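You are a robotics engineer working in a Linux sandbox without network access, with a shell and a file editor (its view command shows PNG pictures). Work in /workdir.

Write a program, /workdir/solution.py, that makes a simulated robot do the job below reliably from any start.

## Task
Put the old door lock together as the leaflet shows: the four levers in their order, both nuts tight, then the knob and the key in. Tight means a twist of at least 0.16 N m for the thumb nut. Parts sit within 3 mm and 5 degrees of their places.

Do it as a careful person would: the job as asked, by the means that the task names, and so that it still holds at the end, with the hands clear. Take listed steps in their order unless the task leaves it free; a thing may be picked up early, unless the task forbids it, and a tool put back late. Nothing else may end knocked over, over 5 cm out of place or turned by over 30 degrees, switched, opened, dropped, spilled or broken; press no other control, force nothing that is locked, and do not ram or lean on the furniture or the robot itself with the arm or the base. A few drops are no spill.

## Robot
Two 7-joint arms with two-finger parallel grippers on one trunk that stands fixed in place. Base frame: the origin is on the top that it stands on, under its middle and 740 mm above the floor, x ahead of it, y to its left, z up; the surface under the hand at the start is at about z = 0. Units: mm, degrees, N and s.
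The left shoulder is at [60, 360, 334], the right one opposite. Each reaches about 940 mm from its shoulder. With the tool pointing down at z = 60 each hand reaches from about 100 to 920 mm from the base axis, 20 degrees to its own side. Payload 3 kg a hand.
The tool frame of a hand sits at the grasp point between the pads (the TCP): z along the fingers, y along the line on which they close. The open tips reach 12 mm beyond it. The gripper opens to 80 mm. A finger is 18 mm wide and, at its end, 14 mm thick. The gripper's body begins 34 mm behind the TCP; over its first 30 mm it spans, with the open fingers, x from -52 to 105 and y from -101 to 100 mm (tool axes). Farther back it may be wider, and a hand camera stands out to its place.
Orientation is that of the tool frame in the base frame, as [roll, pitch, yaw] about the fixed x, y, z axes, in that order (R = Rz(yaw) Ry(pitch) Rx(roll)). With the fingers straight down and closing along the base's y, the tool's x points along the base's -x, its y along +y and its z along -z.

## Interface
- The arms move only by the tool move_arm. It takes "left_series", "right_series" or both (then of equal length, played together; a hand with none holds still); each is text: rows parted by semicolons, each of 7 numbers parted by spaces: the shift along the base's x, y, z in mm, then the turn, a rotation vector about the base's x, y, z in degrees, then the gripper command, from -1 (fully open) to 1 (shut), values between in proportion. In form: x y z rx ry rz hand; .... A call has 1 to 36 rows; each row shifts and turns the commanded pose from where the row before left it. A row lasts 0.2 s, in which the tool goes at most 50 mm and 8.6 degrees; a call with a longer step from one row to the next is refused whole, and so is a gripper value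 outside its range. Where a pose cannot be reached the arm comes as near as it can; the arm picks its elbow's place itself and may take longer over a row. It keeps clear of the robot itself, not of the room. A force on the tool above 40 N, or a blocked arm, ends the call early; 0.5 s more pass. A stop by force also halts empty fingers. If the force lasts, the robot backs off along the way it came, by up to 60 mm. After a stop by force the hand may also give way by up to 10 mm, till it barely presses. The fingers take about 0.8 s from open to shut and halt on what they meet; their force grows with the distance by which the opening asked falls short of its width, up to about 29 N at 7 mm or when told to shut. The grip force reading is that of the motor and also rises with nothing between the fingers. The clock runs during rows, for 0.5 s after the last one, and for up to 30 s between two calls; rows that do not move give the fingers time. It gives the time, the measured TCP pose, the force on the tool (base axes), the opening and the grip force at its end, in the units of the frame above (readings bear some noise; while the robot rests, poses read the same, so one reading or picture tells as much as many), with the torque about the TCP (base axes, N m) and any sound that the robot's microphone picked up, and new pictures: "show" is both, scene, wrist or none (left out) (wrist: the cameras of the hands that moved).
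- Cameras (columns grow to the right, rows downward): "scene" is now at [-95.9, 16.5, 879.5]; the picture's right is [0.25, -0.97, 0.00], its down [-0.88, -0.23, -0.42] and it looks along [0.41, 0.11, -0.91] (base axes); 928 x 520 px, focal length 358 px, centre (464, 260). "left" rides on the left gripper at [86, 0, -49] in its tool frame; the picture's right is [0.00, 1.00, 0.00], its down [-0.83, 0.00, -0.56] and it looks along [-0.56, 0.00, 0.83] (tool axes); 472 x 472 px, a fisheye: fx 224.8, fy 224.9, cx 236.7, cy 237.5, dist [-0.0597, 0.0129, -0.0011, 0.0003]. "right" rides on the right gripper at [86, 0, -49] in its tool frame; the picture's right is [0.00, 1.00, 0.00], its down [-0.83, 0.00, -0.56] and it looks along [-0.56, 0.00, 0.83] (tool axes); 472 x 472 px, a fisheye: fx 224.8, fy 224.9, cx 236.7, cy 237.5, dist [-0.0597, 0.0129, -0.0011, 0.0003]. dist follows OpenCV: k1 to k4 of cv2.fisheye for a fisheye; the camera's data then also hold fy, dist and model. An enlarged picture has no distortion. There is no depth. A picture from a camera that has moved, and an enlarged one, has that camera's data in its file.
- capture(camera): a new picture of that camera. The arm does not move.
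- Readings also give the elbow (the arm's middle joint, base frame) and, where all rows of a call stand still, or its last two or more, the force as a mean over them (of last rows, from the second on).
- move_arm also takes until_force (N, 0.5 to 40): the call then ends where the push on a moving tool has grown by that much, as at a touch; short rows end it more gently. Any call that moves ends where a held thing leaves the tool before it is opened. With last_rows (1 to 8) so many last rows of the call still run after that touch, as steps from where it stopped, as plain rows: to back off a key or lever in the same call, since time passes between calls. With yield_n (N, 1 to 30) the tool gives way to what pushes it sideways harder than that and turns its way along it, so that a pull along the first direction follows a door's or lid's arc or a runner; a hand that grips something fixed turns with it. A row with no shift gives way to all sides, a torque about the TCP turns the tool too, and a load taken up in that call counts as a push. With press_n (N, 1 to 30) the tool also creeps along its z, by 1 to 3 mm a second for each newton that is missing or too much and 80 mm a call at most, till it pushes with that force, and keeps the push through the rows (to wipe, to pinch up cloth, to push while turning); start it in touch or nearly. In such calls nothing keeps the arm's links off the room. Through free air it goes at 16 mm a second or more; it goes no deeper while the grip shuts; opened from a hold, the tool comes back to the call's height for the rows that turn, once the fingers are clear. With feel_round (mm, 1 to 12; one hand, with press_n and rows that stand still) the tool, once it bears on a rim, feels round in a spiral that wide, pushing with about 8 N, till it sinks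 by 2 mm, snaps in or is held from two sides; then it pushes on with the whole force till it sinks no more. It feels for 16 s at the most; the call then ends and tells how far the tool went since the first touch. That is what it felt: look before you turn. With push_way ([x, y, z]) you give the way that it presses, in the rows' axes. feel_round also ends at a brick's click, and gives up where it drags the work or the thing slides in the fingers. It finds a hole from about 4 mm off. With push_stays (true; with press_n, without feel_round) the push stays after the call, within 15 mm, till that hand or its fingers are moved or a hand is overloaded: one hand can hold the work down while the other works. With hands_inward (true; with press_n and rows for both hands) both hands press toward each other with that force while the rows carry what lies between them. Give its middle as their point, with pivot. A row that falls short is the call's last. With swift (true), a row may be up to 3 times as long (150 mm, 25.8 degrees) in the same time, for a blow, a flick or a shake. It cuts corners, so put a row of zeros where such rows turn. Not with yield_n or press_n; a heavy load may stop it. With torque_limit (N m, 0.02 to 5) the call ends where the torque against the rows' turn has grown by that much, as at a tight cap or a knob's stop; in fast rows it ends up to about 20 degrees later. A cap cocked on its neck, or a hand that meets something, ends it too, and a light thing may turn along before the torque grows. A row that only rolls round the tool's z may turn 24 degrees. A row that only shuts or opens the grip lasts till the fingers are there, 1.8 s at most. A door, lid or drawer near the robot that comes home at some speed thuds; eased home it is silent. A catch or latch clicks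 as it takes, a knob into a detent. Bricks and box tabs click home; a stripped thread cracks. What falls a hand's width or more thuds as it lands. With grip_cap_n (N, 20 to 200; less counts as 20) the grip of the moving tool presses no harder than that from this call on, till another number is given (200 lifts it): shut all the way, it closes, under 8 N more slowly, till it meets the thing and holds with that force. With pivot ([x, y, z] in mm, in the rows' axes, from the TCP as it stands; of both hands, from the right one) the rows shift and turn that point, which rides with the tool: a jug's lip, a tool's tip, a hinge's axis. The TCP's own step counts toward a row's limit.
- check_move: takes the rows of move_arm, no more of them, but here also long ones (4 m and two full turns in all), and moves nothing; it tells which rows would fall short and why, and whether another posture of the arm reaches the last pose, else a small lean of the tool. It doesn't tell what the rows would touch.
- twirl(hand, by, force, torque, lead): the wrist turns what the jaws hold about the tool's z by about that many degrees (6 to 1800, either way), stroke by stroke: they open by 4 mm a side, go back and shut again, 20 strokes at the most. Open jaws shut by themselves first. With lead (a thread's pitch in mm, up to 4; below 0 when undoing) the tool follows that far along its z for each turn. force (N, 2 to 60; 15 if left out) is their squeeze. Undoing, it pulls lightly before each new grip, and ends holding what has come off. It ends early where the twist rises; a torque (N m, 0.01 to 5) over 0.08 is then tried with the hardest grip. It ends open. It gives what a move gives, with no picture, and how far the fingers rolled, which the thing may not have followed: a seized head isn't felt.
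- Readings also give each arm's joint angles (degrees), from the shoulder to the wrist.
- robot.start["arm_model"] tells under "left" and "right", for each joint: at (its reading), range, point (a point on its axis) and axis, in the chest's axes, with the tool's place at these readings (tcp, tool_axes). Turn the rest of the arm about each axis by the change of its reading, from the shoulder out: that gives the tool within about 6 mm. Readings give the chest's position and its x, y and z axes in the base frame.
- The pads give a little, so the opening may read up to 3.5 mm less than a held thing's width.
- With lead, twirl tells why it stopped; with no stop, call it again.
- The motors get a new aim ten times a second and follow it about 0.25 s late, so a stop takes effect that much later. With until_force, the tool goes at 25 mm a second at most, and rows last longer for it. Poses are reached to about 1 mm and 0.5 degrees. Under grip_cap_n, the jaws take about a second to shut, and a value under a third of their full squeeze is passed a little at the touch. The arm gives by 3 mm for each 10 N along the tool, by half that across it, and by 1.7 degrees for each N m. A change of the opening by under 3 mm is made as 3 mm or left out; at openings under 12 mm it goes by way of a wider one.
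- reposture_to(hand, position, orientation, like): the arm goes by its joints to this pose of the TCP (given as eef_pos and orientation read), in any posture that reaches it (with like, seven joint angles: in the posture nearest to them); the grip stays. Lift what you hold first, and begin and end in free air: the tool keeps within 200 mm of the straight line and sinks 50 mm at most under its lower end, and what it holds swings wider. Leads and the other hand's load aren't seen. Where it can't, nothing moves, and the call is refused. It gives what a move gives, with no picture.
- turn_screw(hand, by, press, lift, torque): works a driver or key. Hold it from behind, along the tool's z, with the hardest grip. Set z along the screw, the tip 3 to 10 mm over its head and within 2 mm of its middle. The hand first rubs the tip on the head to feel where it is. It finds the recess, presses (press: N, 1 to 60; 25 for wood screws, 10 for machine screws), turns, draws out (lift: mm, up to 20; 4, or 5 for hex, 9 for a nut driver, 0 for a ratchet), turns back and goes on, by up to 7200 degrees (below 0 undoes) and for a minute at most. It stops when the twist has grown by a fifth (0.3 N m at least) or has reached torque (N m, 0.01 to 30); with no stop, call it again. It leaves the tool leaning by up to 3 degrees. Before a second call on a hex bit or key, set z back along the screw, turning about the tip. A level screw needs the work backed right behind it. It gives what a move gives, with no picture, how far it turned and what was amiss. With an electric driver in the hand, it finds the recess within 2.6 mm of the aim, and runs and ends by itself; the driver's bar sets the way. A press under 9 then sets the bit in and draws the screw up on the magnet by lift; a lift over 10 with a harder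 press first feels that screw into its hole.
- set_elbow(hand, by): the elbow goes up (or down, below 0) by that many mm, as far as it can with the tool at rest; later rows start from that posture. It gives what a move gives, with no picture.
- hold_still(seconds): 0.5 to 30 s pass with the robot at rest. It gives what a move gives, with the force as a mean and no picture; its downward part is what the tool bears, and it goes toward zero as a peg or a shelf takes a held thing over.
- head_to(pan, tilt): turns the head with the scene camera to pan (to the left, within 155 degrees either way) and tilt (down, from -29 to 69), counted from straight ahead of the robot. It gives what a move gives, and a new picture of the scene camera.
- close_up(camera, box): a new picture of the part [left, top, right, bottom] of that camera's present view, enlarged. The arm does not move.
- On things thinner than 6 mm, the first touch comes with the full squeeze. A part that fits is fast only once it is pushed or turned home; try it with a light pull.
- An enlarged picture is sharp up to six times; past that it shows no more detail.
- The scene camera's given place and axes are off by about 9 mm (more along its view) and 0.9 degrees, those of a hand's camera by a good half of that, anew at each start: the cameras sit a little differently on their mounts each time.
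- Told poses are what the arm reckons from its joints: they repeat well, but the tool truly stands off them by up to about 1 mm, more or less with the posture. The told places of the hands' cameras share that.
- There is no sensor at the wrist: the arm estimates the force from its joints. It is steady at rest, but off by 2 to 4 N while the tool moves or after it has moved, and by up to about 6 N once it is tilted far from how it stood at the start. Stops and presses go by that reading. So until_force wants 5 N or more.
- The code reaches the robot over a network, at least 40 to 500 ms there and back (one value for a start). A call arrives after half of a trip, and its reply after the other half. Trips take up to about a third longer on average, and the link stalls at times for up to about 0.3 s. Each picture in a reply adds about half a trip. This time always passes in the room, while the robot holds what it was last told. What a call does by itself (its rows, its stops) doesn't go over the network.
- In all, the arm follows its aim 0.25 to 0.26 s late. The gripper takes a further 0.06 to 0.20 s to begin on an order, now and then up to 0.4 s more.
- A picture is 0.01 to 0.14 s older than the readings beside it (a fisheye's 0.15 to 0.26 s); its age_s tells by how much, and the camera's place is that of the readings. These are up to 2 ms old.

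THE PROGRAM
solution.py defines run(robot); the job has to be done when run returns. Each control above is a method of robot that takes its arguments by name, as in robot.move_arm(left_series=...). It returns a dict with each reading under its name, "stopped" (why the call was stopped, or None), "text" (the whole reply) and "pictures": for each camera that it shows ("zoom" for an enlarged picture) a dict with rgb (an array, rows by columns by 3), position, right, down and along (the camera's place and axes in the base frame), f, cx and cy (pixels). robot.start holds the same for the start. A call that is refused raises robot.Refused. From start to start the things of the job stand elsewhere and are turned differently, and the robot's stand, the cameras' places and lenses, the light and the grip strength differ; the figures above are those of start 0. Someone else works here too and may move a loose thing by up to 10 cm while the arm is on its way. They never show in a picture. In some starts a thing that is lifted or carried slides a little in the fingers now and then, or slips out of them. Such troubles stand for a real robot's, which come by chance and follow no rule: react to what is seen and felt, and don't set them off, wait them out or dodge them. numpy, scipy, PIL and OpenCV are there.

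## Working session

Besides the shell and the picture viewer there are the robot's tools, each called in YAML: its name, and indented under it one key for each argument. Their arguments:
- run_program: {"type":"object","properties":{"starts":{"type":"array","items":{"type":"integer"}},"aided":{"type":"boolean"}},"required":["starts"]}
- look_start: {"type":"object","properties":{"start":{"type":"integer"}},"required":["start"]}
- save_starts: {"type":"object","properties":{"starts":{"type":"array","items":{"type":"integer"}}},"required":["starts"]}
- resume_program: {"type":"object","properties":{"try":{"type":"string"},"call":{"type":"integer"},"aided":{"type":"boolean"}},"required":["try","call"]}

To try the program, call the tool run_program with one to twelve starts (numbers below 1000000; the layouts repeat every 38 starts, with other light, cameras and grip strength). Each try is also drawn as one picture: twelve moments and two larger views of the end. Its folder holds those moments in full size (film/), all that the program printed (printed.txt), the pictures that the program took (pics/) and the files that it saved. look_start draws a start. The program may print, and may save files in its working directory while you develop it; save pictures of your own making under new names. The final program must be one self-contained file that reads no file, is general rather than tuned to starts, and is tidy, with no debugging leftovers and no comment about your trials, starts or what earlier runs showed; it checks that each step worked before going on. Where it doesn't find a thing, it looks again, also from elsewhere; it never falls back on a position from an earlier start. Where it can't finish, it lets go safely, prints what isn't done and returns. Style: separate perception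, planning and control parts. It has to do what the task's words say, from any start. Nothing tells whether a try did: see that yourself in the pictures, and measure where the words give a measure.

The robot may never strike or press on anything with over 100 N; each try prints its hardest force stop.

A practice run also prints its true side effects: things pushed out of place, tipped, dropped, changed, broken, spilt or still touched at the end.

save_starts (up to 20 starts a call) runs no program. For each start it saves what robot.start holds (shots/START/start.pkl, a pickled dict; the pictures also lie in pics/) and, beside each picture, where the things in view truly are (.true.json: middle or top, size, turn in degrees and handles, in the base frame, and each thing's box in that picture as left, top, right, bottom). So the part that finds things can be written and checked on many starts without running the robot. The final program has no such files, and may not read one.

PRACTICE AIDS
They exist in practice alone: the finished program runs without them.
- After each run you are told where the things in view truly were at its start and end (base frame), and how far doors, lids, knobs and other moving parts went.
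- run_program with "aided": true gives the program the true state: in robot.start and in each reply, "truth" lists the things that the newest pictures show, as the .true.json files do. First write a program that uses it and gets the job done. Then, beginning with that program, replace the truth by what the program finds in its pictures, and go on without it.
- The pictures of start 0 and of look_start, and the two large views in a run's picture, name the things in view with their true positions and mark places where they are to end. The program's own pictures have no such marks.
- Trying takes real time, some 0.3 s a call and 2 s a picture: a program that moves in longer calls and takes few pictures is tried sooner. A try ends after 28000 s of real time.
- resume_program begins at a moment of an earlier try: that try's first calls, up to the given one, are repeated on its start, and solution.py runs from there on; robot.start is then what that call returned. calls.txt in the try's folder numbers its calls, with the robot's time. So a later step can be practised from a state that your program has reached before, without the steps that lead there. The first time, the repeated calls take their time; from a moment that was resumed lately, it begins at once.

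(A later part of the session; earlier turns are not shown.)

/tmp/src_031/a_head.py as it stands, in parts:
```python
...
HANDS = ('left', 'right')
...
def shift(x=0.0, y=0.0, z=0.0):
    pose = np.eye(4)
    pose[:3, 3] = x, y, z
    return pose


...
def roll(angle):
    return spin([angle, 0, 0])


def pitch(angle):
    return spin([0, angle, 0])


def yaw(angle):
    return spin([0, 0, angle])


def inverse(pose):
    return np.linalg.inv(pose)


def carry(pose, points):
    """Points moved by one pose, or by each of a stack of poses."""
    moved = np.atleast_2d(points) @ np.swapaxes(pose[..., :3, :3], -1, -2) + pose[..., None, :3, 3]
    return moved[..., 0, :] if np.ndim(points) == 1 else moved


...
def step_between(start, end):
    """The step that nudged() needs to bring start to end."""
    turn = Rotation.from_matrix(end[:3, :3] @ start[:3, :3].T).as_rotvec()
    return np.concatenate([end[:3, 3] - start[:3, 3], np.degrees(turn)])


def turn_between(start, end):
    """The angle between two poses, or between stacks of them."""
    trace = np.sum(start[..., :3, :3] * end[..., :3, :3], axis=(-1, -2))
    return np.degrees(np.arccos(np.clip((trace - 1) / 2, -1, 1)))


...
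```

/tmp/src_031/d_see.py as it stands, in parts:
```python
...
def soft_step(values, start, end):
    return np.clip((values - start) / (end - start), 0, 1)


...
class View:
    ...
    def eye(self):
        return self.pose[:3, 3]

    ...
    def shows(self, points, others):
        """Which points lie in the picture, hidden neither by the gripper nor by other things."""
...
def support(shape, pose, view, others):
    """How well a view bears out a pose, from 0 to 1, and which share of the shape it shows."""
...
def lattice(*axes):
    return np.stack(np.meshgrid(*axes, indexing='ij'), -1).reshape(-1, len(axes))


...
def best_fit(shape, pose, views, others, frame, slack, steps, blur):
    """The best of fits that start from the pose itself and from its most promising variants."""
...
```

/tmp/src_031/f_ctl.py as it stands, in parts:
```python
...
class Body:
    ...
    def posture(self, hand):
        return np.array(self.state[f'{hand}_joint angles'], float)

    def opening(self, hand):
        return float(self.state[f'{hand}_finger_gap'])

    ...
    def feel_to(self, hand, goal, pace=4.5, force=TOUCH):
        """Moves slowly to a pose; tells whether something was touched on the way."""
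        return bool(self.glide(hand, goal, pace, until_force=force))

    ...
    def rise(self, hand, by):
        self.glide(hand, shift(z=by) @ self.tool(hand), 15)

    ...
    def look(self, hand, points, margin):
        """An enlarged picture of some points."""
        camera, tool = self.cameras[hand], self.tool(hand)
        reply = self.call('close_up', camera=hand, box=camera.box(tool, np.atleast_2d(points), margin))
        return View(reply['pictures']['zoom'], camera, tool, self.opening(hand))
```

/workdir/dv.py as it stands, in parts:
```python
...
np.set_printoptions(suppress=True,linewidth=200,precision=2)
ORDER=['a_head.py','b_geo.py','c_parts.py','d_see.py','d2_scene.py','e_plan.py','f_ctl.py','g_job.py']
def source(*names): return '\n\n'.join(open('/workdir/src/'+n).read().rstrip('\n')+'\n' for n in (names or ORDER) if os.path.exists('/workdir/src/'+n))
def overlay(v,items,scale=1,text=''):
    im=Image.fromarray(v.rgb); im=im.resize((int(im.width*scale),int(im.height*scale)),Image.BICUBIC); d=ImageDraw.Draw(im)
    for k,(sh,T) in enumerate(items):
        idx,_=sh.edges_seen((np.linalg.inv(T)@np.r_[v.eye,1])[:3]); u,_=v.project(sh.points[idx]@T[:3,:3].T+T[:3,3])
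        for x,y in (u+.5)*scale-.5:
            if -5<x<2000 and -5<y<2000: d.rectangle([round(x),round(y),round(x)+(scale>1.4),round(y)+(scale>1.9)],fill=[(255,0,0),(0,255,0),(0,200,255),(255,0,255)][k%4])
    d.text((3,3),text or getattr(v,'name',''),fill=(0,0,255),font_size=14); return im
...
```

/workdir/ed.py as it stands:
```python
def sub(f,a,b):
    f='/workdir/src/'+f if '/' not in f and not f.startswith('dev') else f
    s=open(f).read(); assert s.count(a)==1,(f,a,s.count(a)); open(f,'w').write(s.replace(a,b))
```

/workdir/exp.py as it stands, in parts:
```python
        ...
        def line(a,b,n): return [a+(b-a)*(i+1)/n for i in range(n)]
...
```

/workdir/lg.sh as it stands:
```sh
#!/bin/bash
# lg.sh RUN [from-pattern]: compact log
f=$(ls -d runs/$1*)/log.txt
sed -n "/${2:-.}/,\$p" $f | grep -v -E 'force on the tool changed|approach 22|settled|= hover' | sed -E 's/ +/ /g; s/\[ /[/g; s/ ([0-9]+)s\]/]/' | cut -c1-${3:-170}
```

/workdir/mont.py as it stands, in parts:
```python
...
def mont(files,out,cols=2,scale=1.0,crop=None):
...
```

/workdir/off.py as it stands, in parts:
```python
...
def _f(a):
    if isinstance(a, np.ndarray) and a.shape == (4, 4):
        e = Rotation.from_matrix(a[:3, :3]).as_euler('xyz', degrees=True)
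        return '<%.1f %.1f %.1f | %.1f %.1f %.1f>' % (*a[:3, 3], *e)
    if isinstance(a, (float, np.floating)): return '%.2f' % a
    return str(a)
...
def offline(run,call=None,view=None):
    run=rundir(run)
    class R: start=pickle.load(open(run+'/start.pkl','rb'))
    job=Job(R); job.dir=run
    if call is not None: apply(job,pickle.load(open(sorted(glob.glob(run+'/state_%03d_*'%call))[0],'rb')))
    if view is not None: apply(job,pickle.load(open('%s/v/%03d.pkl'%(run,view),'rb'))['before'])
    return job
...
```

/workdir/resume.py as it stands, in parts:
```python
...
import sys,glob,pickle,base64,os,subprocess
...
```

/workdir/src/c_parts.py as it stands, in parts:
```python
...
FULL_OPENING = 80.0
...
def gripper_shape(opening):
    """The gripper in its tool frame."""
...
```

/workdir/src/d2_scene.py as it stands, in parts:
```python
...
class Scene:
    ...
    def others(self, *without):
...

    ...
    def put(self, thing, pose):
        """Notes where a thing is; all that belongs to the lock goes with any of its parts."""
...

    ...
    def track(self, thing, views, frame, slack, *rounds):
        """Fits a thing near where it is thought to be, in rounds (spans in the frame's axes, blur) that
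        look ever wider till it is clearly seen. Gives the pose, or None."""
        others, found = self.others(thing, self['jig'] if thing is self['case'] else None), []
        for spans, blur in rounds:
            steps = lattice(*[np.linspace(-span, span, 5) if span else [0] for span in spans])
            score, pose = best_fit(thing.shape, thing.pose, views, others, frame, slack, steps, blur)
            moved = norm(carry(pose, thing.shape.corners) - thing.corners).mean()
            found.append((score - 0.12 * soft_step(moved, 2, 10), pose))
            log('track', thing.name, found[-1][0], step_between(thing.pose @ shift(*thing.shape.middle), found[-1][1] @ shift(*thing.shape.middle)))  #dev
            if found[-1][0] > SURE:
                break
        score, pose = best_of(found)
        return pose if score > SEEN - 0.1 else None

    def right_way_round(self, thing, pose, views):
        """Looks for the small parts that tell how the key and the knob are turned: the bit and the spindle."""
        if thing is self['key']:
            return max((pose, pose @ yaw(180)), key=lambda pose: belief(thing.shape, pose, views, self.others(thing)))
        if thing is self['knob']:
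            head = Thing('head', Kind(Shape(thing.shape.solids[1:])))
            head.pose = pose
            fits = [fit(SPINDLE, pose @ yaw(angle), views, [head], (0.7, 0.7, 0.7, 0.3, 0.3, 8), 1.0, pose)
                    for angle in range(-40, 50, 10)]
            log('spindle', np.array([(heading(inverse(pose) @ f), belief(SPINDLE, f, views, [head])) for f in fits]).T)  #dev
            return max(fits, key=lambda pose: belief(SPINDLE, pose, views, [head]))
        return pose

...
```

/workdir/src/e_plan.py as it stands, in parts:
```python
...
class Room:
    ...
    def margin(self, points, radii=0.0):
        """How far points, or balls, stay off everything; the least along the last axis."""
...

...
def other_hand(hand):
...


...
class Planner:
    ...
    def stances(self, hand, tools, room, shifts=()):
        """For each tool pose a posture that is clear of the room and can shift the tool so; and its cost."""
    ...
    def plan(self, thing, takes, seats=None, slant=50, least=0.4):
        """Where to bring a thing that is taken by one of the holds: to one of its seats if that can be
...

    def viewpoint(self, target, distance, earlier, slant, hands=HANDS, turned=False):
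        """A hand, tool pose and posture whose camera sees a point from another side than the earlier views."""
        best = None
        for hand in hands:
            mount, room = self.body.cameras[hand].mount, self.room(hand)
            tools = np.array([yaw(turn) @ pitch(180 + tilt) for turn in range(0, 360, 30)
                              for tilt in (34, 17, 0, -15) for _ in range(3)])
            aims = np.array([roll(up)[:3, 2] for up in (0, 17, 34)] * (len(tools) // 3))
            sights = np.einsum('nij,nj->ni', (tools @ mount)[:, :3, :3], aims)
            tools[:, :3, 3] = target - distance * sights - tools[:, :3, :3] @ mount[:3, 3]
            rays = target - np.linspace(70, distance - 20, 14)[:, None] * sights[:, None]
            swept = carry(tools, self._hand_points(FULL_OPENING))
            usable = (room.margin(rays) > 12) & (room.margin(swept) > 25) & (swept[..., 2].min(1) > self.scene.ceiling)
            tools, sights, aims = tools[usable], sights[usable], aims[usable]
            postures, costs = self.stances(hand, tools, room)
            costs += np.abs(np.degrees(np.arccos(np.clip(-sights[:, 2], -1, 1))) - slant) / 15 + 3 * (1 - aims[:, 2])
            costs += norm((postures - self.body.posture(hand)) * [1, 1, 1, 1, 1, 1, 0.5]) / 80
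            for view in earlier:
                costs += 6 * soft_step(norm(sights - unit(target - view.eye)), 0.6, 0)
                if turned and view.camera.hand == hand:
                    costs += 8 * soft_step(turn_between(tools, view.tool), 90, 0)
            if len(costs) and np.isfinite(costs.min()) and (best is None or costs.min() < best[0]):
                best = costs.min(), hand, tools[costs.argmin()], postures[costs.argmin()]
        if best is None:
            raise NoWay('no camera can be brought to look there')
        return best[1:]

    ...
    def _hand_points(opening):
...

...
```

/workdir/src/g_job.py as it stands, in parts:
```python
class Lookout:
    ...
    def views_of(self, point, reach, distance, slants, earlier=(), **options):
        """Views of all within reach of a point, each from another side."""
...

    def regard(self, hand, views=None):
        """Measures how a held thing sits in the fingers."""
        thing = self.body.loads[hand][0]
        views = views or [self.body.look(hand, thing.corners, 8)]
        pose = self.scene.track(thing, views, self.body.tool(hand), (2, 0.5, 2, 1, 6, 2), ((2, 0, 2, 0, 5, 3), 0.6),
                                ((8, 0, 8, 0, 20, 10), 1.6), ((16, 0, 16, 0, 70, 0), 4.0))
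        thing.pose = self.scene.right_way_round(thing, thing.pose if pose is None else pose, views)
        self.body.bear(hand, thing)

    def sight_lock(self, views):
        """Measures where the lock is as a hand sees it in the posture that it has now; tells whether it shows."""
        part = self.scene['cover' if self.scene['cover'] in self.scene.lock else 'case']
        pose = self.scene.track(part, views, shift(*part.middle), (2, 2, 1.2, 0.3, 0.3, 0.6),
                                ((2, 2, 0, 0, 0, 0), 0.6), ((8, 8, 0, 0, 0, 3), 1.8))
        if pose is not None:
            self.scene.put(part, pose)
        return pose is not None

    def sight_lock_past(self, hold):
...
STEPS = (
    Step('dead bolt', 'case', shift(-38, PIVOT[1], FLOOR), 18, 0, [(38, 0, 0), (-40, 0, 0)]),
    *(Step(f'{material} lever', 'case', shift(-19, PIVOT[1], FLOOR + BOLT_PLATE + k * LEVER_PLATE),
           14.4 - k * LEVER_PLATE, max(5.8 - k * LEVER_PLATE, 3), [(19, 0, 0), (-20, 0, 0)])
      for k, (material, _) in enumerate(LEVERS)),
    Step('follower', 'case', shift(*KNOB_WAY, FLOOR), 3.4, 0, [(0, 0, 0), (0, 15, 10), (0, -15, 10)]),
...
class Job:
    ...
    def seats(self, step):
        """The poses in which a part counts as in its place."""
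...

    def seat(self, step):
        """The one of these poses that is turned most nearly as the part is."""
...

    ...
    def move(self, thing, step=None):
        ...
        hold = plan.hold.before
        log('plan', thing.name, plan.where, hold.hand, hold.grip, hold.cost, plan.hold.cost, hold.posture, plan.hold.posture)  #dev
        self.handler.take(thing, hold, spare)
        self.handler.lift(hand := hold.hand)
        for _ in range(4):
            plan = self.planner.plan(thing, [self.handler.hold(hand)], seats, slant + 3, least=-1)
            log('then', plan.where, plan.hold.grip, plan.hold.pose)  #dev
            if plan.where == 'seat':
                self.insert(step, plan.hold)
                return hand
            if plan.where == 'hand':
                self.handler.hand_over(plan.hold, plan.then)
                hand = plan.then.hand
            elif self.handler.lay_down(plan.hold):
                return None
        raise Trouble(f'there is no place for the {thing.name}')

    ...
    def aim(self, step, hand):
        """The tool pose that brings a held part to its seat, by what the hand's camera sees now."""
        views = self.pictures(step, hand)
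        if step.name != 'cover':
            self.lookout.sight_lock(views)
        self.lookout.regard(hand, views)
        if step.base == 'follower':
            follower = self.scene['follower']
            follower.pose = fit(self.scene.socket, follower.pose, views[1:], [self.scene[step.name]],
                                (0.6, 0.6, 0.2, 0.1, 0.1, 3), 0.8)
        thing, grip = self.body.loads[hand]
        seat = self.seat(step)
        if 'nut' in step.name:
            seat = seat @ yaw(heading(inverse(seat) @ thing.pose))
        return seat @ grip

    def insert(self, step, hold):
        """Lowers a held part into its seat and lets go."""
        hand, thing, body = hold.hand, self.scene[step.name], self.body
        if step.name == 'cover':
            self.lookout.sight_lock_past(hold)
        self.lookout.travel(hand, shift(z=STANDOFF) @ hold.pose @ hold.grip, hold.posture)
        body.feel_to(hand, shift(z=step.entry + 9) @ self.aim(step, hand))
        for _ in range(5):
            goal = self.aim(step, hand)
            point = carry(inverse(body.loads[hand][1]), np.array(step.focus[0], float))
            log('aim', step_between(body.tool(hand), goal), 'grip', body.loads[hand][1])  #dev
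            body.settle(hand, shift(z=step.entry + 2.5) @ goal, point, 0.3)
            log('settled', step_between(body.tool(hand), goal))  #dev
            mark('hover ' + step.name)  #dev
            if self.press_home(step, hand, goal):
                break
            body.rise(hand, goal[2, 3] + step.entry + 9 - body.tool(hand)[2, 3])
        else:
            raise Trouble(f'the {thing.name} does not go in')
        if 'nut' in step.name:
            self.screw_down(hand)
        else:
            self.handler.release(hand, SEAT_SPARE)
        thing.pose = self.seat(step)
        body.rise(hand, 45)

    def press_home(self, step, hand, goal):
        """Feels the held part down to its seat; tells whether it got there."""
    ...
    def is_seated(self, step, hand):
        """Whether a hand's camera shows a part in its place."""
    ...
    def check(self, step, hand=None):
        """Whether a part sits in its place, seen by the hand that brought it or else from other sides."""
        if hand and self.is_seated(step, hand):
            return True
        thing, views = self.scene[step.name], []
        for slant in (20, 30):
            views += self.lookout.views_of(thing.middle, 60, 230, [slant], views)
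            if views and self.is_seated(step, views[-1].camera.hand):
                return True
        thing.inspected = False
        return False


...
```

View /tmp/b.png

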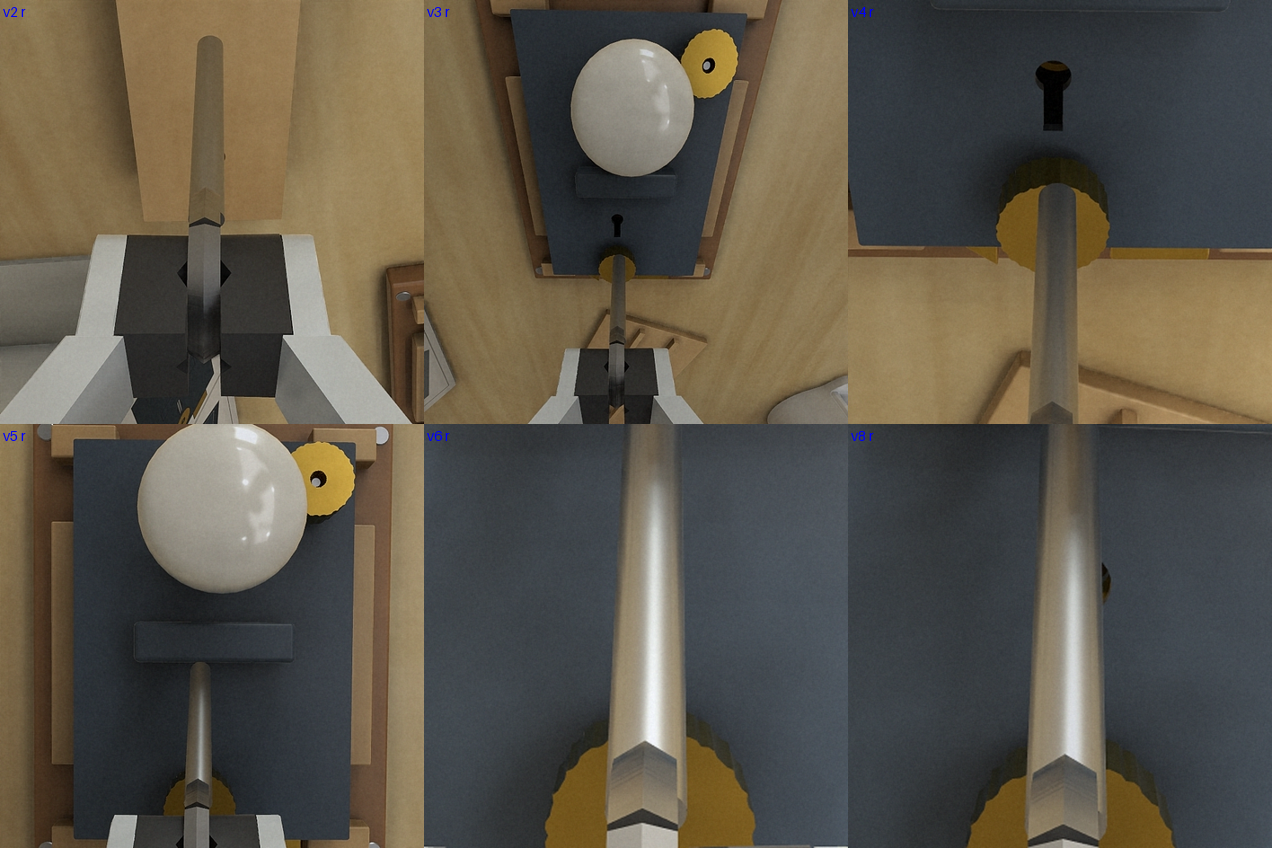

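View /tmp/a.png

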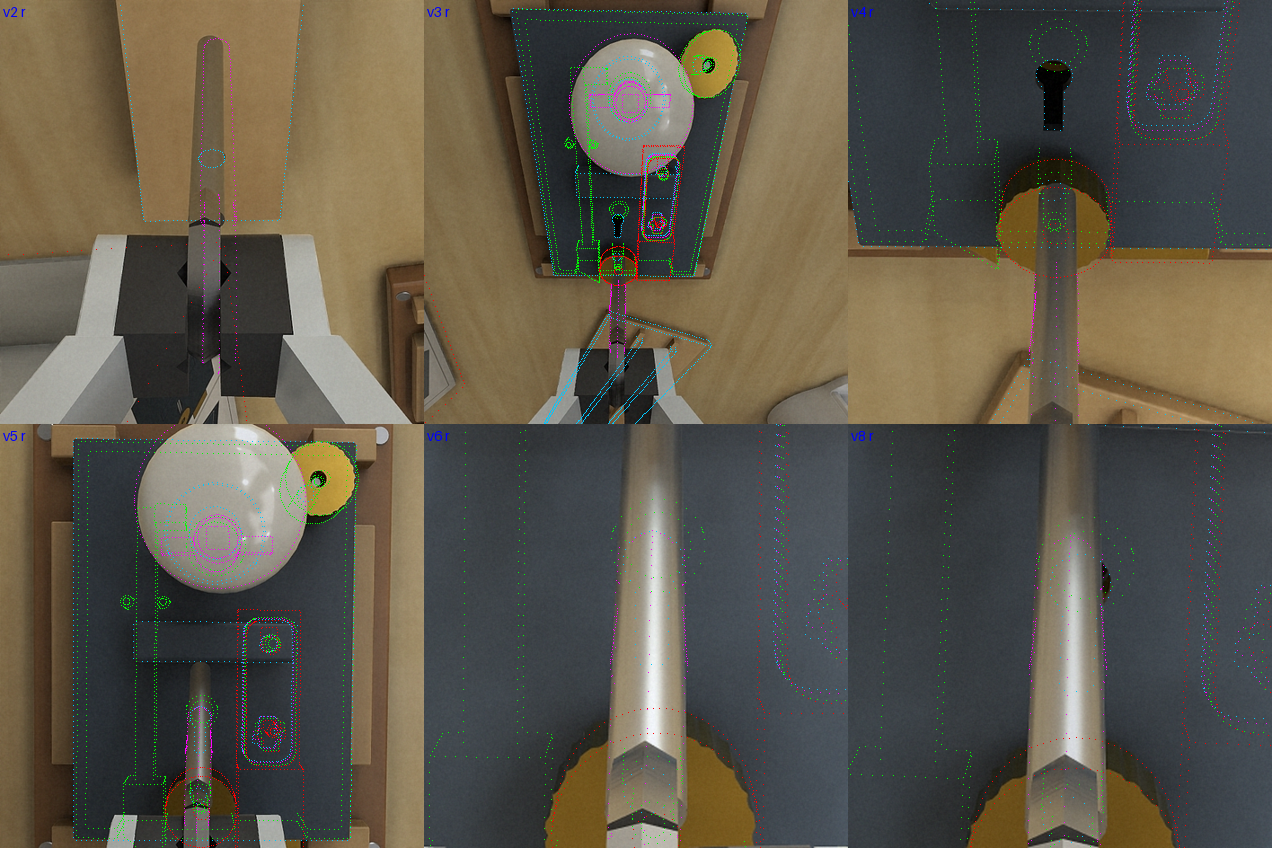

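```bash
cd /workdir; cat > /tmp/e2.py <<'EOF'
from ed import sub
sub('d2_scene.py','score - 0.12 * soft_step(moved, 2, 10)','score - 0.16 * soft_step(moved, 2, 10)')
sub('e_plan.py','''    def viewpoint(self, target, distance, earlier, slant, hands=HANDS, turned=False):
        """A hand, tool pose and posture whose camera sees a point from another side than the earlier views."""''',
'''    def viewpoint(self, target, distance, earlier, slant, hands=HANDS, turned=False, along=None):
        """A hand, tool pose and posture whose camera sees a point from another side than the earlier views;
        if asked, with the hand turned otherwise, too, or looking about along a line."""''')
sub('e_plan.py','''            for view in earlier:
''','''            if along is not None:
                costs += 10 * soft_step(np.abs(sights @ along), 0.6, 0.1)
            for view in earlier:
''')
sub('g_job.py','''        views = views or [self.body.look(hand, thing.corners, 8)]
''','''        if thing is self.scene['key'] and all(view.camera.hand == hand for view in views):
            return
        views = views or [self.body.look(hand, thing.corners, 8)]
''')
sub('g_job.py','''    def regard(self, hand, views=None):
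        """Measures how a held thing sits in the fingers."""''','''    def regard(self, hand, views=()):
        """Measures how a held thing sits in the fingers. The key, seen on edge, needs a view from the side."""''')
sub('g_job.py','''    def sight_lock(self, views):
        """Measures where the lock is as a hand sees it in the posture that it has now; tells whether it shows."""
        part = self.scene['cover' if self.scene['cover'] in self.scene.lock else 'case']
        pose = self.scene.track(part, views, shift(*part.middle), (2, 2, 1.2, 0.3, 0.3, 0.6),
                                ((2, 2, 0, 0, 0, 0), 0.6), ((8, 8, 0, 0, 0, 3), 1.8))
        if pose is not None:
            self.scene.put(part, pose)
        return pose is not None
''','''    def side_views(self, hand):
        """The other hand's view of what a hand holds over the lock, shifted so that both agree on the lock."""
        thing, tool = self.body.loads[hand][0], self.body.tool(hand)
        views = self.views_of(thing.middle, 45, 230, [55], hands=[other_hand(hand)], along=tool[:3, 1])
        if views:
            whole = self.body.look(other_hand(hand), self.scene['case'].corners, 4)
            for view in (whole, *views):
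                view.blinds.append((gripper_shape(round(self.body.opening(hand))), tool))
            views[0].told = inverse(self.scene.lock_offset([whole, *views])) @ views[0].told
        return views

    def sight_lock(self, views):
        """Measures where the lock is as a hand sees it in the posture that it has now; tells whether it shows."""
        offset = self.scene.lock_offset(views)
        self.scene.put(self.scene['case'], offset @ self.scene['case'].pose)
        return not np.array_equal(offset, np.eye(4))
''')
sub('d2_scene.py','''    def right_way_round(''','''    def lock_offset(self, views):
        """The move from where the lock is thought to be to where the views show it; none if they do not."""
        part = self['cover' if self['cover'] in self.lock else 'case']
        pose = self.track(part, views, shift(*part.middle), (2, 2, 1.2, 0.3, 0.3, 0.6),
                          ((2, 2, 0, 0, 0, 0), 0.6), ((8, 8, 0, 0, 0, 3), 1.8))
        return np.eye(4) if pose is None else pose @ inverse(part.pose)

    def right_way_round(''')
sub('g_job.py','''        self.lookout.regard(hand, views)
        if step.base''','''        self.lookout.regard(hand, views + (self.lookout.side_views(hand) if step.name == 'key' else []))
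        if step.base''')
sub('g_job.py','''                self.insert(step, plan.hold)
                return hand
            if plan.where == 'hand':''','''                if self.insert(step, plan.hold):
                    return hand
            elif plan.where == 'hand':''')
sub('g_job.py','''        """Lowers a held part into its seat and lets go."""''','''        """Lowers a held part into its seat and lets go; tells whether it did, or found it held otherwise."""''')
sub('g_job.py','''        body.feel_to(hand, shift(z=step.entry + 9) @ self.aim(step, hand))
''','''        goal = self.aim(step, hand)
        if turn_between(goal, body.tool(hand)) > 20:
            return False
        body.feel_to(hand, shift(z=step.entry + 9) @ goal)
''')
sub('g_job.py','''        thing.pose = self.seat(step)
        body.rise(hand, 45)
''','''        thing.pose = self.seat(step)
        body.rise(hand, 45)
        return True
''')
sub('g_job.py','''        if hand and self.is_seated(step, hand):
            return True
        thing, views = self.scene[step.name], []
        for slant in (20, 30):
            views += self.lookout.views_of(thing.middle, 60, 230, [slant], views)
''','''        thing, views = self.scene[step.name], []
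        along = self.seat(step)[:3, 1] if step.name == 'key' else None
        if hand and along is None and self.is_seated(step, hand):
            return True
        for slant in (20, 30) if along is None else (50, 40):
            views += self.lookout.views_of(thing.middle, 60, 230, [slant], views, along=along)
''')
EOF
python3 /tmp/e2.py; python3 resume.py 031 484
```

```text
2265 lines
runs/031_start27 runs/031_start27/state_484_key.pkl
```

resume_program:
  try: "runs/031_start27"
  call: 484
  aided: true

```text
start 27: the program ran to its end; ended at 1279 s after 36 calls; force stops 0; side effects: none; picture: runs/033_start27/film.png
truly, at the start (base frame, mm): dead bolt middle [332.0, 173.0, 26.0], turned 73.0 degrees; brass lock lever middle [396.0, 380.0, 16.0], turned -23.0 degrees; steel lock lever middle [357.0, 287.0, 16.0], turned -23.0 degrees; copper lock lever middle [415.0, 426.0, 16.0], turned -23.0 degrees; black lock lever middle [376.0, 333.0, 16.0], turned -23.0 degrees; latch bolt middle [294.0, 399.0, 11.0], turned 162.0 degrees; brass follower middle [197.0, 14.0, 11.0], turned 120.0 degrees; lock cover middle [179.0, -194.0, 9.0], turned -138.0 degrees; white door knob middle [205.0, -339.0, 33.0], turned -142.0 degrees; iron door key middle [481.0, -317.0, 43.0], turned -101.0 degrees; thumb nut middle [392.0, -263.0, 8.0], turned 171.0 degrees; thumb nut middle [412.0, -175.0, 8.0], turned 73.0 degrees; leaflet middle [634.0, 63.0, 133.0], turned -96.0 degrees; lock parts board middle [368.0, 310.0, 8.0], turned -113.0 degrees; knob block middle [490.0, -270.0, 13.0], turned -101.0 degrees; lock case middle [350.0, 0.0, 30.0], turned -90.0 degrees
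truly, at the end (base frame, mm): dead bolt middle [328.0, 36.0, 24.0], turned -90.0 degrees; latch bolt middle [374.0, 17.0, 22.0], turned -90.0 degrees; lock cover middle [350.0, -1.0, 43.0], turned -90.0 degrees; white door knob middle [349.0, -40.0, 53.0], turned -179.0 degrees; iron door key middle [355.0, 28.0, 54.0], turned -91.0 degrees; thumb nut middle [316.0, -57.0, 45.0], turned -80.0 degrees; thumb nut middle [355.0, 57.0, 45.0], turned 121.0 degrees
```

```bash
cd /workdir; ./lg.sh 033 | head -40
```

```text
[484 v0] ===== key
[484 v0] sits? key [128.62 -345.15 -10.06 -1.09 -0.19 -11.37]
[484 v0] plan key seat right <0.0 0.0 70.5 | 180.0 0.0 0.0> 0.57 0.61 [6.4 11.92 -0.57 150.98 -1.82 17.18 -71.56] [52.4 16.81 0.34 139.8 0.75 23.16 -38.47]
[489 v1] track key 0.67 [0.4 -0.23 0.71 1.04 -0.08 -0.29]
[491 v2] track key 0.69 [0.04 -0.12 0.13 0.67 -0.08 0.01]
[495 v2] approach 0 False [-0.16 -1.03 0. 0.18 0.2 0.15]
[496 v2] gap 4.60 4.70
[497 v2] then seat <0.0 0.0 70.5 | 180.0 0.0 0.0> <354.6 28.7 15.8 | -0.2 0.4 -89.5>
[501 v4] track cover 0.83 [2.69 -1.78 0.47 0.01 -0.2 -0.06]
[504 v6] track cover 0.85 [0.08 0.25 -0.1 0.09 -0.06 -0.1 ]
[504 v6] aim [0.45 0.18 -29.53 0.32 -0.07 -0.15] grip <0.0 0.0 70.5 | 180.0 0.0 0.0>
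[511 v6] press [-0.85 -0.18 4.53 0.08 0.17 -0.15] [-0.3, 0.1, 1.6]
[512 v6] felt [-2.25 -0.38 0.13 -0.22 -0.03 -1.15] [0.9, -3.6, 10.7]
[518 v9] track cover 0.72 [-0.63 -0.23 0.4 -0.11 -0.07 0.15]
[518 v9] track key 0.53 [-1.06 1.02 -0.27 -0.4 0.26 -0.38]
[518 v9] sits? key [-1.06 1.02 -0.27 -0.4 0.26 -0.38]
[520 v9] ===== end
```

```bash
cd /workdir; cat > /tmp/d1.py <<'EOF'
import sys; sys.path.insert(0,'/workdir')
from off import *
from off import _f
job=offline('033',view=2); P=job.planner; B=job.body; S=job.scene
th=S['key']; target=th.middle; print(target, _f(B.tool('right')), B.posture('right'))
hand='left'; distance=230
mount, room = B.cameras[hand].mount, P.room(hand)
tools = np.array([yaw(turn) @ pitch(180 + tilt) for turn in range(0, 360, 30) for tilt in (34, 17, 0, -15) for _ in range(3)])
aims = np.array([roll(up)[:3, 2] for up in (0, 17, 34)] * (len(tools) // 3))
sights = np.einsum('nij,nj->ni', (tools @ mount)[:, :3, :3], aims)
tools[:, :3, 3] = target - distance * sights - tools[:, :3, :3] @ mount[:3, 3]
rays = target - np.linspace(70, distance - 20, 14)[:, None] * sights[:, None]
swept = carry(tools, P._hand_points(FULL_OPENING))
a,b,c=room.margin(rays),room.margin(swept),swept[...,2].min(1)
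po,co=P.stances(hand,tools,room)
for k in range(len(tools)):
    sl=np.degrees(np.arccos(-sights[k,2]))
    if sl>40 and a[k]>0 and b[k]>0: print(k//12*30,(34,17,0,-15)[k//3%4],k%3,'slant %.0f'%sl,sights[k],'%.0f %.0f %.0f %.1f'%(a[k],b[k],c[k],co[k]))
EOF
python3 /tmp/d1.py
```

```text
[354.68  28.14 118.37] <354.8 27.8 151.2 | 179.8 0.6 -89.4> [ 50.6   7.3   2.  140.2   0.5  32.2 -38.4]
```

```bash
cd /workdir; cat >> /tmp/d1.py <<'EOF'
for k in range(0,len(tools)):
    sl=np.degrees(np.arccos(-sights[k,2]))
    if k//12 in (0,4,8): print(k//12*30,(34,17,0,-15)[k//3%4],k%3,'slant %.0f'%sl,sights[k],'%.0f %.0f %.0f %.1f'%(a[k],b[k],c[k],co[k]))
print(mount)
EOF
python3 /tmp/d1.py
```

```text
[354.68  28.14 118.37] <354.8 27.8 151.2 | 179.8 0.6 -89.4> [ 50.6   7.3   2.  140.2   0.5  32.2 -38.4]
0 34 0 slant 1 [ 0.01  0.01 -1.  ] -75 -55 255 inf
0 34 1 slant 17 [-0.29  0.01 -0.96] -29 -24 245 0.4
0 34 2 slant 34 [-0.55  0.01 -0.83] -42 20 216 0.7
0 17 0 slant 17 [ 0.3   0.01 -0.95] -24 -60 261 inf
0 17 1 slant 1 [ 0.01  0.01 -1.  ] -75 -45 271 inf
0 17 2 slant 17 [-0.29  0.01 -0.96] -29 -28 261 2.0
0 0 0 slant 34 [ 0.56  0.01 -0.83] -39 -77 254 inf
0 0 1 slant 17 [ 0.3   0.01 -0.95] -24 -70 284 inf
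0 0 2 slant 1 [ 0.01  0.01 -1.  ] -75 -37 294 inf
0 -15 0 slant 49 [ 0.76  0.01 -0.65] -11 -61 234 inf
0 -15 1 slant 32 [ 0.54  0.01 -0.84] -43 -60 278 inf
0 -15 2 slant 15 [ 0.27  0.01 -0.96] -31 -65 306 inf
120 34 0 slant 1 [-0.01  0.   -1.  ] -75 -50 255 inf
120 34 1 slant 17 [ 0.13 -0.25 -0.96] -26 -20 245 inf
120 34 2 slant 34 [ 0.27 -0.48 -0.83] 11 23 216 inf
120 17 0 slant 17 [-0.16  0.25 -0.95] -27 -56 261 inf
120 17 1 slant 1 [-0.01  0.   -1.  ] -75 -48 271 inf
120 17 2 slant 17 [ 0.14 -0.25 -0.96] -26 -26 261 4.1
120 0 0 slant 34 [-0.29  0.48 -0.83] -6 -76 254 inf
120 0 1 slant 17 [-0.16  0.25 -0.95] -27 -48 284 inf
120 0 2 slant 1 [-0.01  0.   -1.  ] -75 -37 294 inf
120 -15 0 slant 49 [-0.39  0.65 -0.65] 7 -58 234 inf
120 -15 1 slant 32 [-0.28  0.46 -0.84] -6 -45 278 inf
120 -15 2 slant 15 [-0.14  0.23 -0.96] -34 -64 306 inf
240 34 0 slant 1 [ 0.01 -0.01 -1.  ] -73 -58 255 inf
240 34 1 slant 17 [ 0.15  0.24 -0.96] -29 -45 245 inf
240 34 2 slant 34 [ 0.28  0.48 -0.83] -4 -40 216 inf
240 17 0 slant 17 [-0.14 -0.26 -0.95] -24 -53 261 inf
240 17 1 slant 1 [ 0.   -0.01 -1.  ] -74 -46 271 inf
240 17 2 slant 17 [ 0.15  0.24 -0.96] -29 -39 261 inf
240 0 0 slant 34 [-0.27 -0.49 -0.83] 11 -76 254 inf
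240 0 1 slant 17 [-0.14 -0.26 -0.95] -24 -46 284 inf
240 0 2 slant 1 [ 0.   -0.01 -1.  ] -74 -54 294 inf
240 -15 0 slant 49 [-0.37 -0.66 -0.65] 24 -31 234 inf
240 -15 1 slant 32 [-0.26 -0.47 -0.84] 10 -47 278 inf
240 -15 2 slant 15 [-0.13 -0.23 -0.96] -30 -46 306 inf
[[  0.01  -0.83  -0.56  78.13]
 [  1.     0.     0.01  -1.44]
 [ -0.01  -0.56   0.83 -42.08]
 [  0.     0.     0.     1.  ]]
```

```bash
cd /workdir; cat > /tmp/e3.py <<'EOF'
from ed import sub
sub('e_plan.py','for tilt in (34, 17, 0, -15) for _','for tilt in (58, 46, 34, 17, 0, -15) for _')
sub('g_job.py','self.views_of(thing.middle, 45, 230, [55]','self.views_of(thing.middle, 45, 260, [55]')
EOF
python3 /tmp/e3.py; python3 resume.py 031 484
```

```text
2265 lines
runs/031_start27 runs/031_start27/state_484_key.pkl
```

resume_program:
  try: "runs/031_start27"
  call: 484
  aided: true

```text
start 27: the program ran to its end; ended at 1569 s after 189 calls; force stops 0; side effects: none; picture: runs/034_start27/film.png
truly, at the start (base frame, mm): dead bolt middle [332.0, 173.0, 26.0], turned 73.0 degrees; brass lock lever middle [396.0, 380.0, 16.0], turned -23.0 degrees; steel lock lever middle [357.0, 287.0, 16.0], turned -23.0 degrees; copper lock lever middle [415.0, 426.0, 16.0], turned -23.0 degrees; black lock lever middle [376.0, 333.0, 16.0], turned -23.0 degrees; latch bolt middle [294.0, 399.0, 11.0], turned 162.0 degrees; brass follower middle [197.0, 14.0, 11.0], turned 120.0 degrees; lock cover middle [179.0, -194.0, 9.0], turned -138.0 degrees; white door knob middle [205.0, -339.0, 33.0], turned -142.0 degrees; iron door key middle [481.0, -317.0, 43.0], turned -101.0 degrees; thumb nut middle [392.0, -263.0, 8.0], turned 171.0 degrees; thumb nut middle [412.0, -175.0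, 8.0], turned 73.0 degrees; leaflet middle [634.0, 63.0, 133.0], turned -96.0 degrees; lock parts board middle [368.0, 310.0, 8.0], turned -113.0 degrees; knob block middle [490.0, -270.0, 13.0], turned -101.0 degrees; lock case middle [350.0, 0.0, 30.0], turned -90.0 degrees
truly, at the end (base frame, mm): dead bolt middle [327.0, 36.0, 24.0], turned -90.0 degrees; lock cover middle [350.0, -1.0, 43.0], turned -90.0 degrees; white door knob middle [349.0, -40.0, 53.0], turned -179.0 degrees; iron door key middle [355.0, 29.0, 55.0], turned -89.0 degrees; thumb nut middle [315.0, -57.0, 45.0], turned -80.0 degrees; thumb nut middle [355.0, 57.0, 45.0], turned 121.0 degrees
Stopped, because the key is not found. Not done: key.
```

```bash
cd /workdir; ./lg.sh 034 | head -40; python3 sv.py 034 4-5,8-9,11-12 3 0.9
```

```text
[484 v0] ===== key
[484 v0] sits? key [128.62 -345.15 -10.06 -1.09 -0.19 -11.37]
[484 v0] plan key seat right <0.0 0.0 70.5 | 180.0 0.0 0.0> 0.57 0.61 [6.4 11.92 -0.57 150.98 -1.82 17.18 -71.56] [52.4 16.81 0.34 139.8 0.75 23.16 -38.47]
[489 v1] track key 0.67 [0.39 -0.46 0.73 0.72 -0.05 -0.24]
[491 v2] track key 0.67 [-0.21 0.26 0.25 0.6 -0.03 -0.18]
[498 v2] approach 0 False [0.05 0.49 0.66 -0.12 -0.25 -0.02]
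[499 v2] gap 4.80 4.70
[500 v2] then seat <0.0 0.0 70.5 | 180.0 0.0 0.0> <354.6 28.7 15.8 | -0.2 0.4 -89.5>
[504 v4] track cover 0.80 [2.64 -1.53 0.59 0.07 -0.21 -0.15]
[507 v6] track cover 0.67 [-2.07 -0.25 0.51 -0. 0.33 -0.23]
[507 v6] track cover 0.44 [-2.77 0.36 0.77 -0.13 0.15 1.05]
[507 v6] track key 0.29 [-0.12 -0.06 0.17 -0.07 0.23 -0.89]
[507 v6] track key 0.27 [0.47 -2.48 -2.78 8.9 -1.14 -0.03]
[507 v6] track key 0.54 [1.68 -0.58 0.37 -3.01 1.06 -0.31]
[510 v8] track cover 0.85 [-0.1 -0.07 -0.41 0.02 -0.07 0.03]
[513 v10] track cover 0.59 [-1.67 -0.37 0.37 -0.04 0.42 -0.29]
[513 v10] track cover 0.43 [-1.23 -0.47 -0.04 0.22 0.09 0.23]
[513 v10] track key 0.35 [-0.18 -1.61 -0.47 2.54 -0.15 -0.03]
[513 v10] track key 0.33 [-0.22 -0.6 -0.22 0.62 -0.3 0.82]
[513 v10] track key 0.22 [-0.44 2.15 -1.76 36.41 0.72 -0.68]
[513 v10] aim [0.2 -0.4 -29.98 -0. 0.21 -0.02] grip <1.1 -2.3 70.1 | -178.9 3.0 0.4>
[520 v10] press [-0.4 -0.1 2.68 -0. 0.29 0.05] [0.3, 0.2, 2.4]
[521 v10] felt [0.3 0. 1.48 0.6 -0. 0.03] [-1.8, 3.5, 9.2]
[524 v12] track cover 0.76 [-0.02 0.2 0.12 0.12 -0.04 -0.1 ]
[527 v14] track cover 0.67 [-1.56 -0.62 0.37 -0.08 0.61 -0.16]
[527 v14] track cover 0.53 [-1.1 -0.74 -0.31 0.28 0.11 0.3 ]
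[527 v14] track key 0.36 [0.44 -0.15 0.29 0.63 -0.62 -0.38]
[527 v14] track key 0.36 [0.44 -0.15 0.29 0.63 -0.62 -0.38]
[527 v14] track key 0.36 [0.44 -0.15 0.29 0.63 -0.62 -0.38]
[527 v14] aim [0.7 3. -25.8 0.02 -0.03 -0.13] grip <1.1 -2.3 70.1 | -178.9 3.0 0.4>
[530 v14] press [-0.4 -0. 1.1 -0.02 0.03 0.13] [-0.5, -0.5, 1.6]
[537 v17] track cover 0.71 [-0.23 -0.22 -0.22 0.07 0.1 -0.22]
[537 v17] track key 0.36 [1.96 1.92 2.21 -0.42 2.34 -6.21]
[541 v20] track cover 0.65 [0.11 -0.19 -0.26 -0.36 -0.02 0.13]
[541 v20] track cover 0.66 [0.87 0.64 0.62 -0.31 -0.35 0.15]
[541 v20] track key 0.45 [-1.09 2.09 -2.34 -2.89 -0.67 -0.93]
[541 v20] sits? key [-1.09 2.09 -2.34 -2.89 -0.67 -0.93]
[545 v22] refine key 0.49 <357.2 26.9 15.0 | 0.2 -3.7 -89.1> [0.49 0.35 0.29 0.27 0.16 0. ]
[549 v24] candidate key 0.00 <484.2 -315.4 4.2 | -0.1 -0.2 -100.9>
[549 v24] candidate key 0.00 <502.3 -221.1 3.9 | 0.1 0.2 79.1>
```

```bash
cd /workdir; python3 sv.py 034 5,9,13,16,19,21 3 0.9 plain; cp /tmp/a.png /tmp/b.png; python3 sv.py 034 5,9,13,16,19,21 3 0.9; python3 sv.py 034 4,8,12,16,19,20 3 0.9 plain;  cp /tmp/a.png /tmp/c.png
```

```text
(no output)
```

View /tmp/c.png

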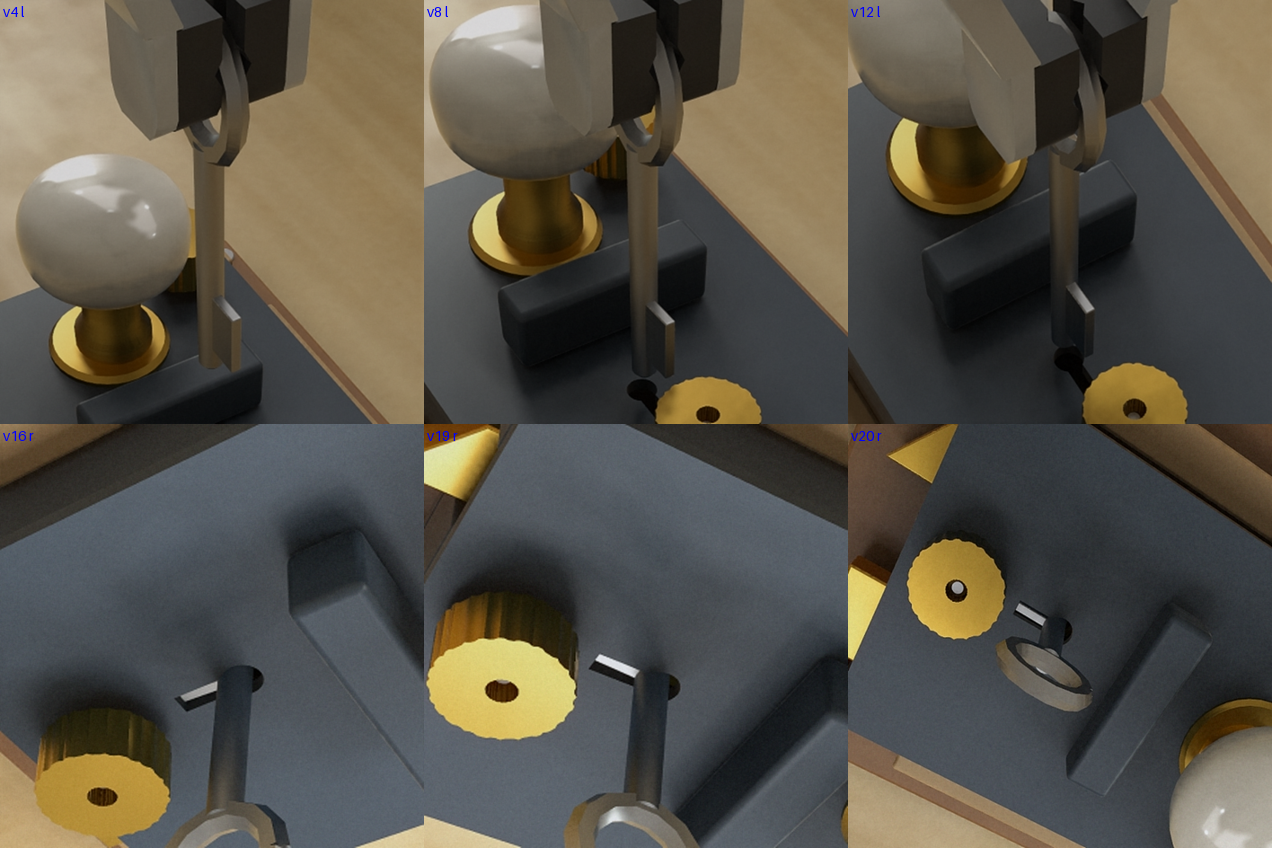

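```bash
cd /workdir; cat > /tmp/d2.py <<'EOF'
import sys; sys.path.insert(0,'/workdir')
from off import *
from off import _f
ims=[]
def parts(shape,pose,v,others):
    global merit
    m=merit; out=[]
    def spy(e,c): out.append((e,c)); return m(e,c)
    merit=spy; support(shape,pose,v,others); merit=m; return np.array(out[0])
for ks in ([4],[8],[12],[15],[18],[20,21]):
    job=offline('034',view=ks[0]); S=job.scene; B=job.body; key=S['key']
    vs=[view(job,k) for k in ks]
    if 'right' in B.loads:
        for v in vs: v.blinds.append((gripper_shape(5),B.tool('right')))
    else: key.pose=job.seats(STEPS[-1])[0]
    sp=(-4,-2,0,2,4)
    sc,p=best_fit(key.shape,key.pose,vs,S.others(key),shift(*key.middle),(3,3,3,3,3,5),lattice(sp,sp,sp,[0],[0],[0]),1.0)
    print(ks,sc,step_between(key.pose,p),parts(key.shape,p,vs[0],S.others(key)))
    ims.append(overlay(vs[0],[(key.shape,p)],1.0))
mont(ims,'/tmp/a.png',3,1)
EOF
python3 /tmp/d2.py
```

```text
Traceback (most recent call last):
  File "/tmp/d2.py", line 18, in <module>
    print(ks,sc,step_between(key.pose,p),parts(key.shape,p,vs[0],S.others(key)))
                                         ~~~~~^^^^^^^^^^^^^^^^^^^^^^^^^^^^^^^^^
  File "/tmp/d2.py", line 9, in parts
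    merit=spy; support(shape,pose,v,others); merit=m; return np.array(out[0])
                                                                      ~~~^^^
IndexError: list index out of range
```

View /tmp/a.png

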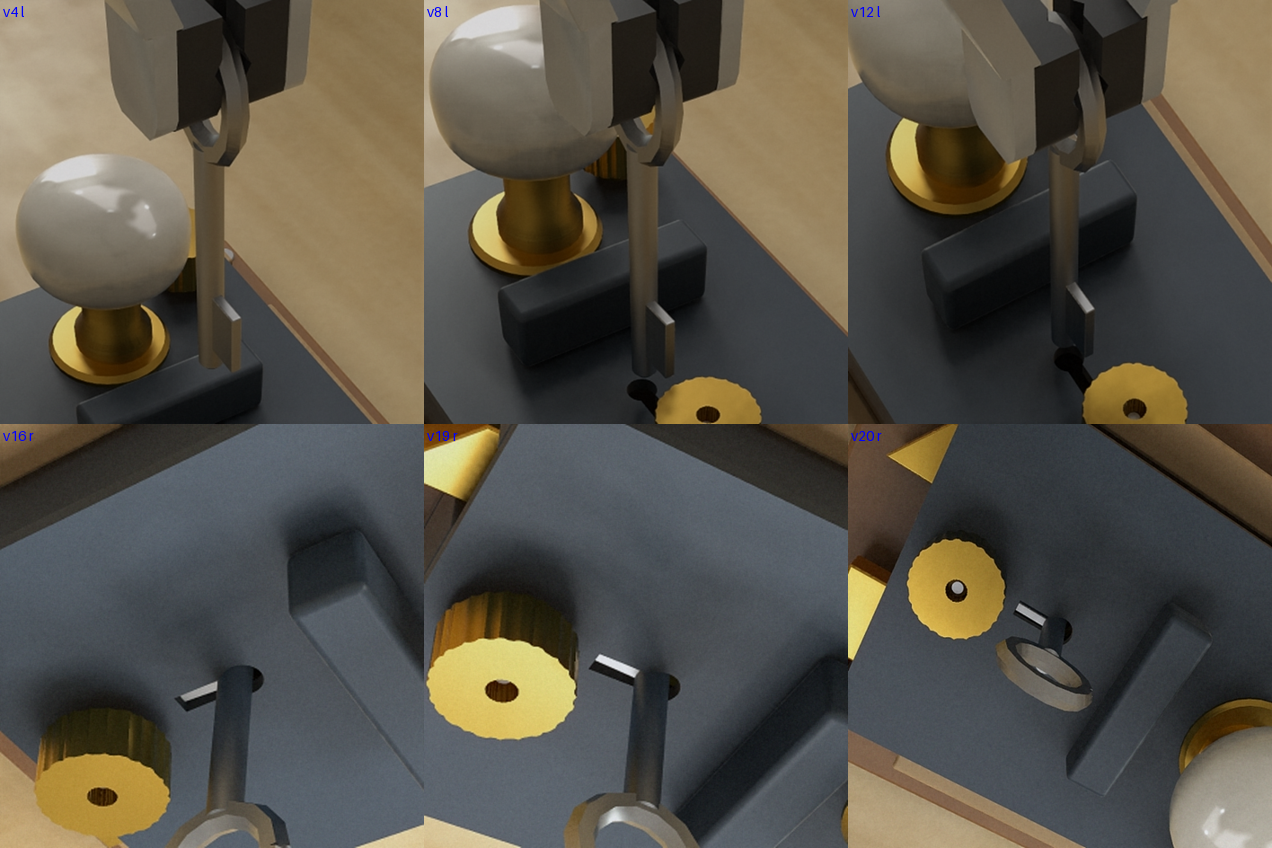

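```bash
cd /workdir; python3 - <<'EOF'
s=open('/tmp/d2.py').read()
s=s.replace("    global merit\n","    import off\n").replace("merit=spy; support(shape,pose,v,others); merit=m;","off.merit=spy; support(shape,pose,v,others); off.merit=m;")
open('/tmp/d2.py','w').write(s)
EOF
python3 /tmp/d2.py
```

```text
[4] 0.5281482223713914 [-2.2  -4.9  -2.38 -2.04  1.68 -0.89] [0.84 0.51]
[8] 0.4151262940399561 [-1.38 -0.38 -0.9  -0.01  1.19 -1.11] [0.81 0.33]
[12] 0.2857478865495691 [-0.74 -0.53 -0.07  0.69 -0.2  -1.3 ] [0.76 0.15]
[15] 0.5337037718067287 [ 0.03 -0.09  0.07 -4.04  0.85  0.44] [0.88 0.48]
[18] 0.5332562575137773 [ 0.35  0.5  -0.37 -4.33  0.35  0.88] [0.87 0.49]
[20, 21] 0.46614836201782606 [-2.82  4.69 -3.64  0.89  1.13 -0.42] [0.69 0.85]
```

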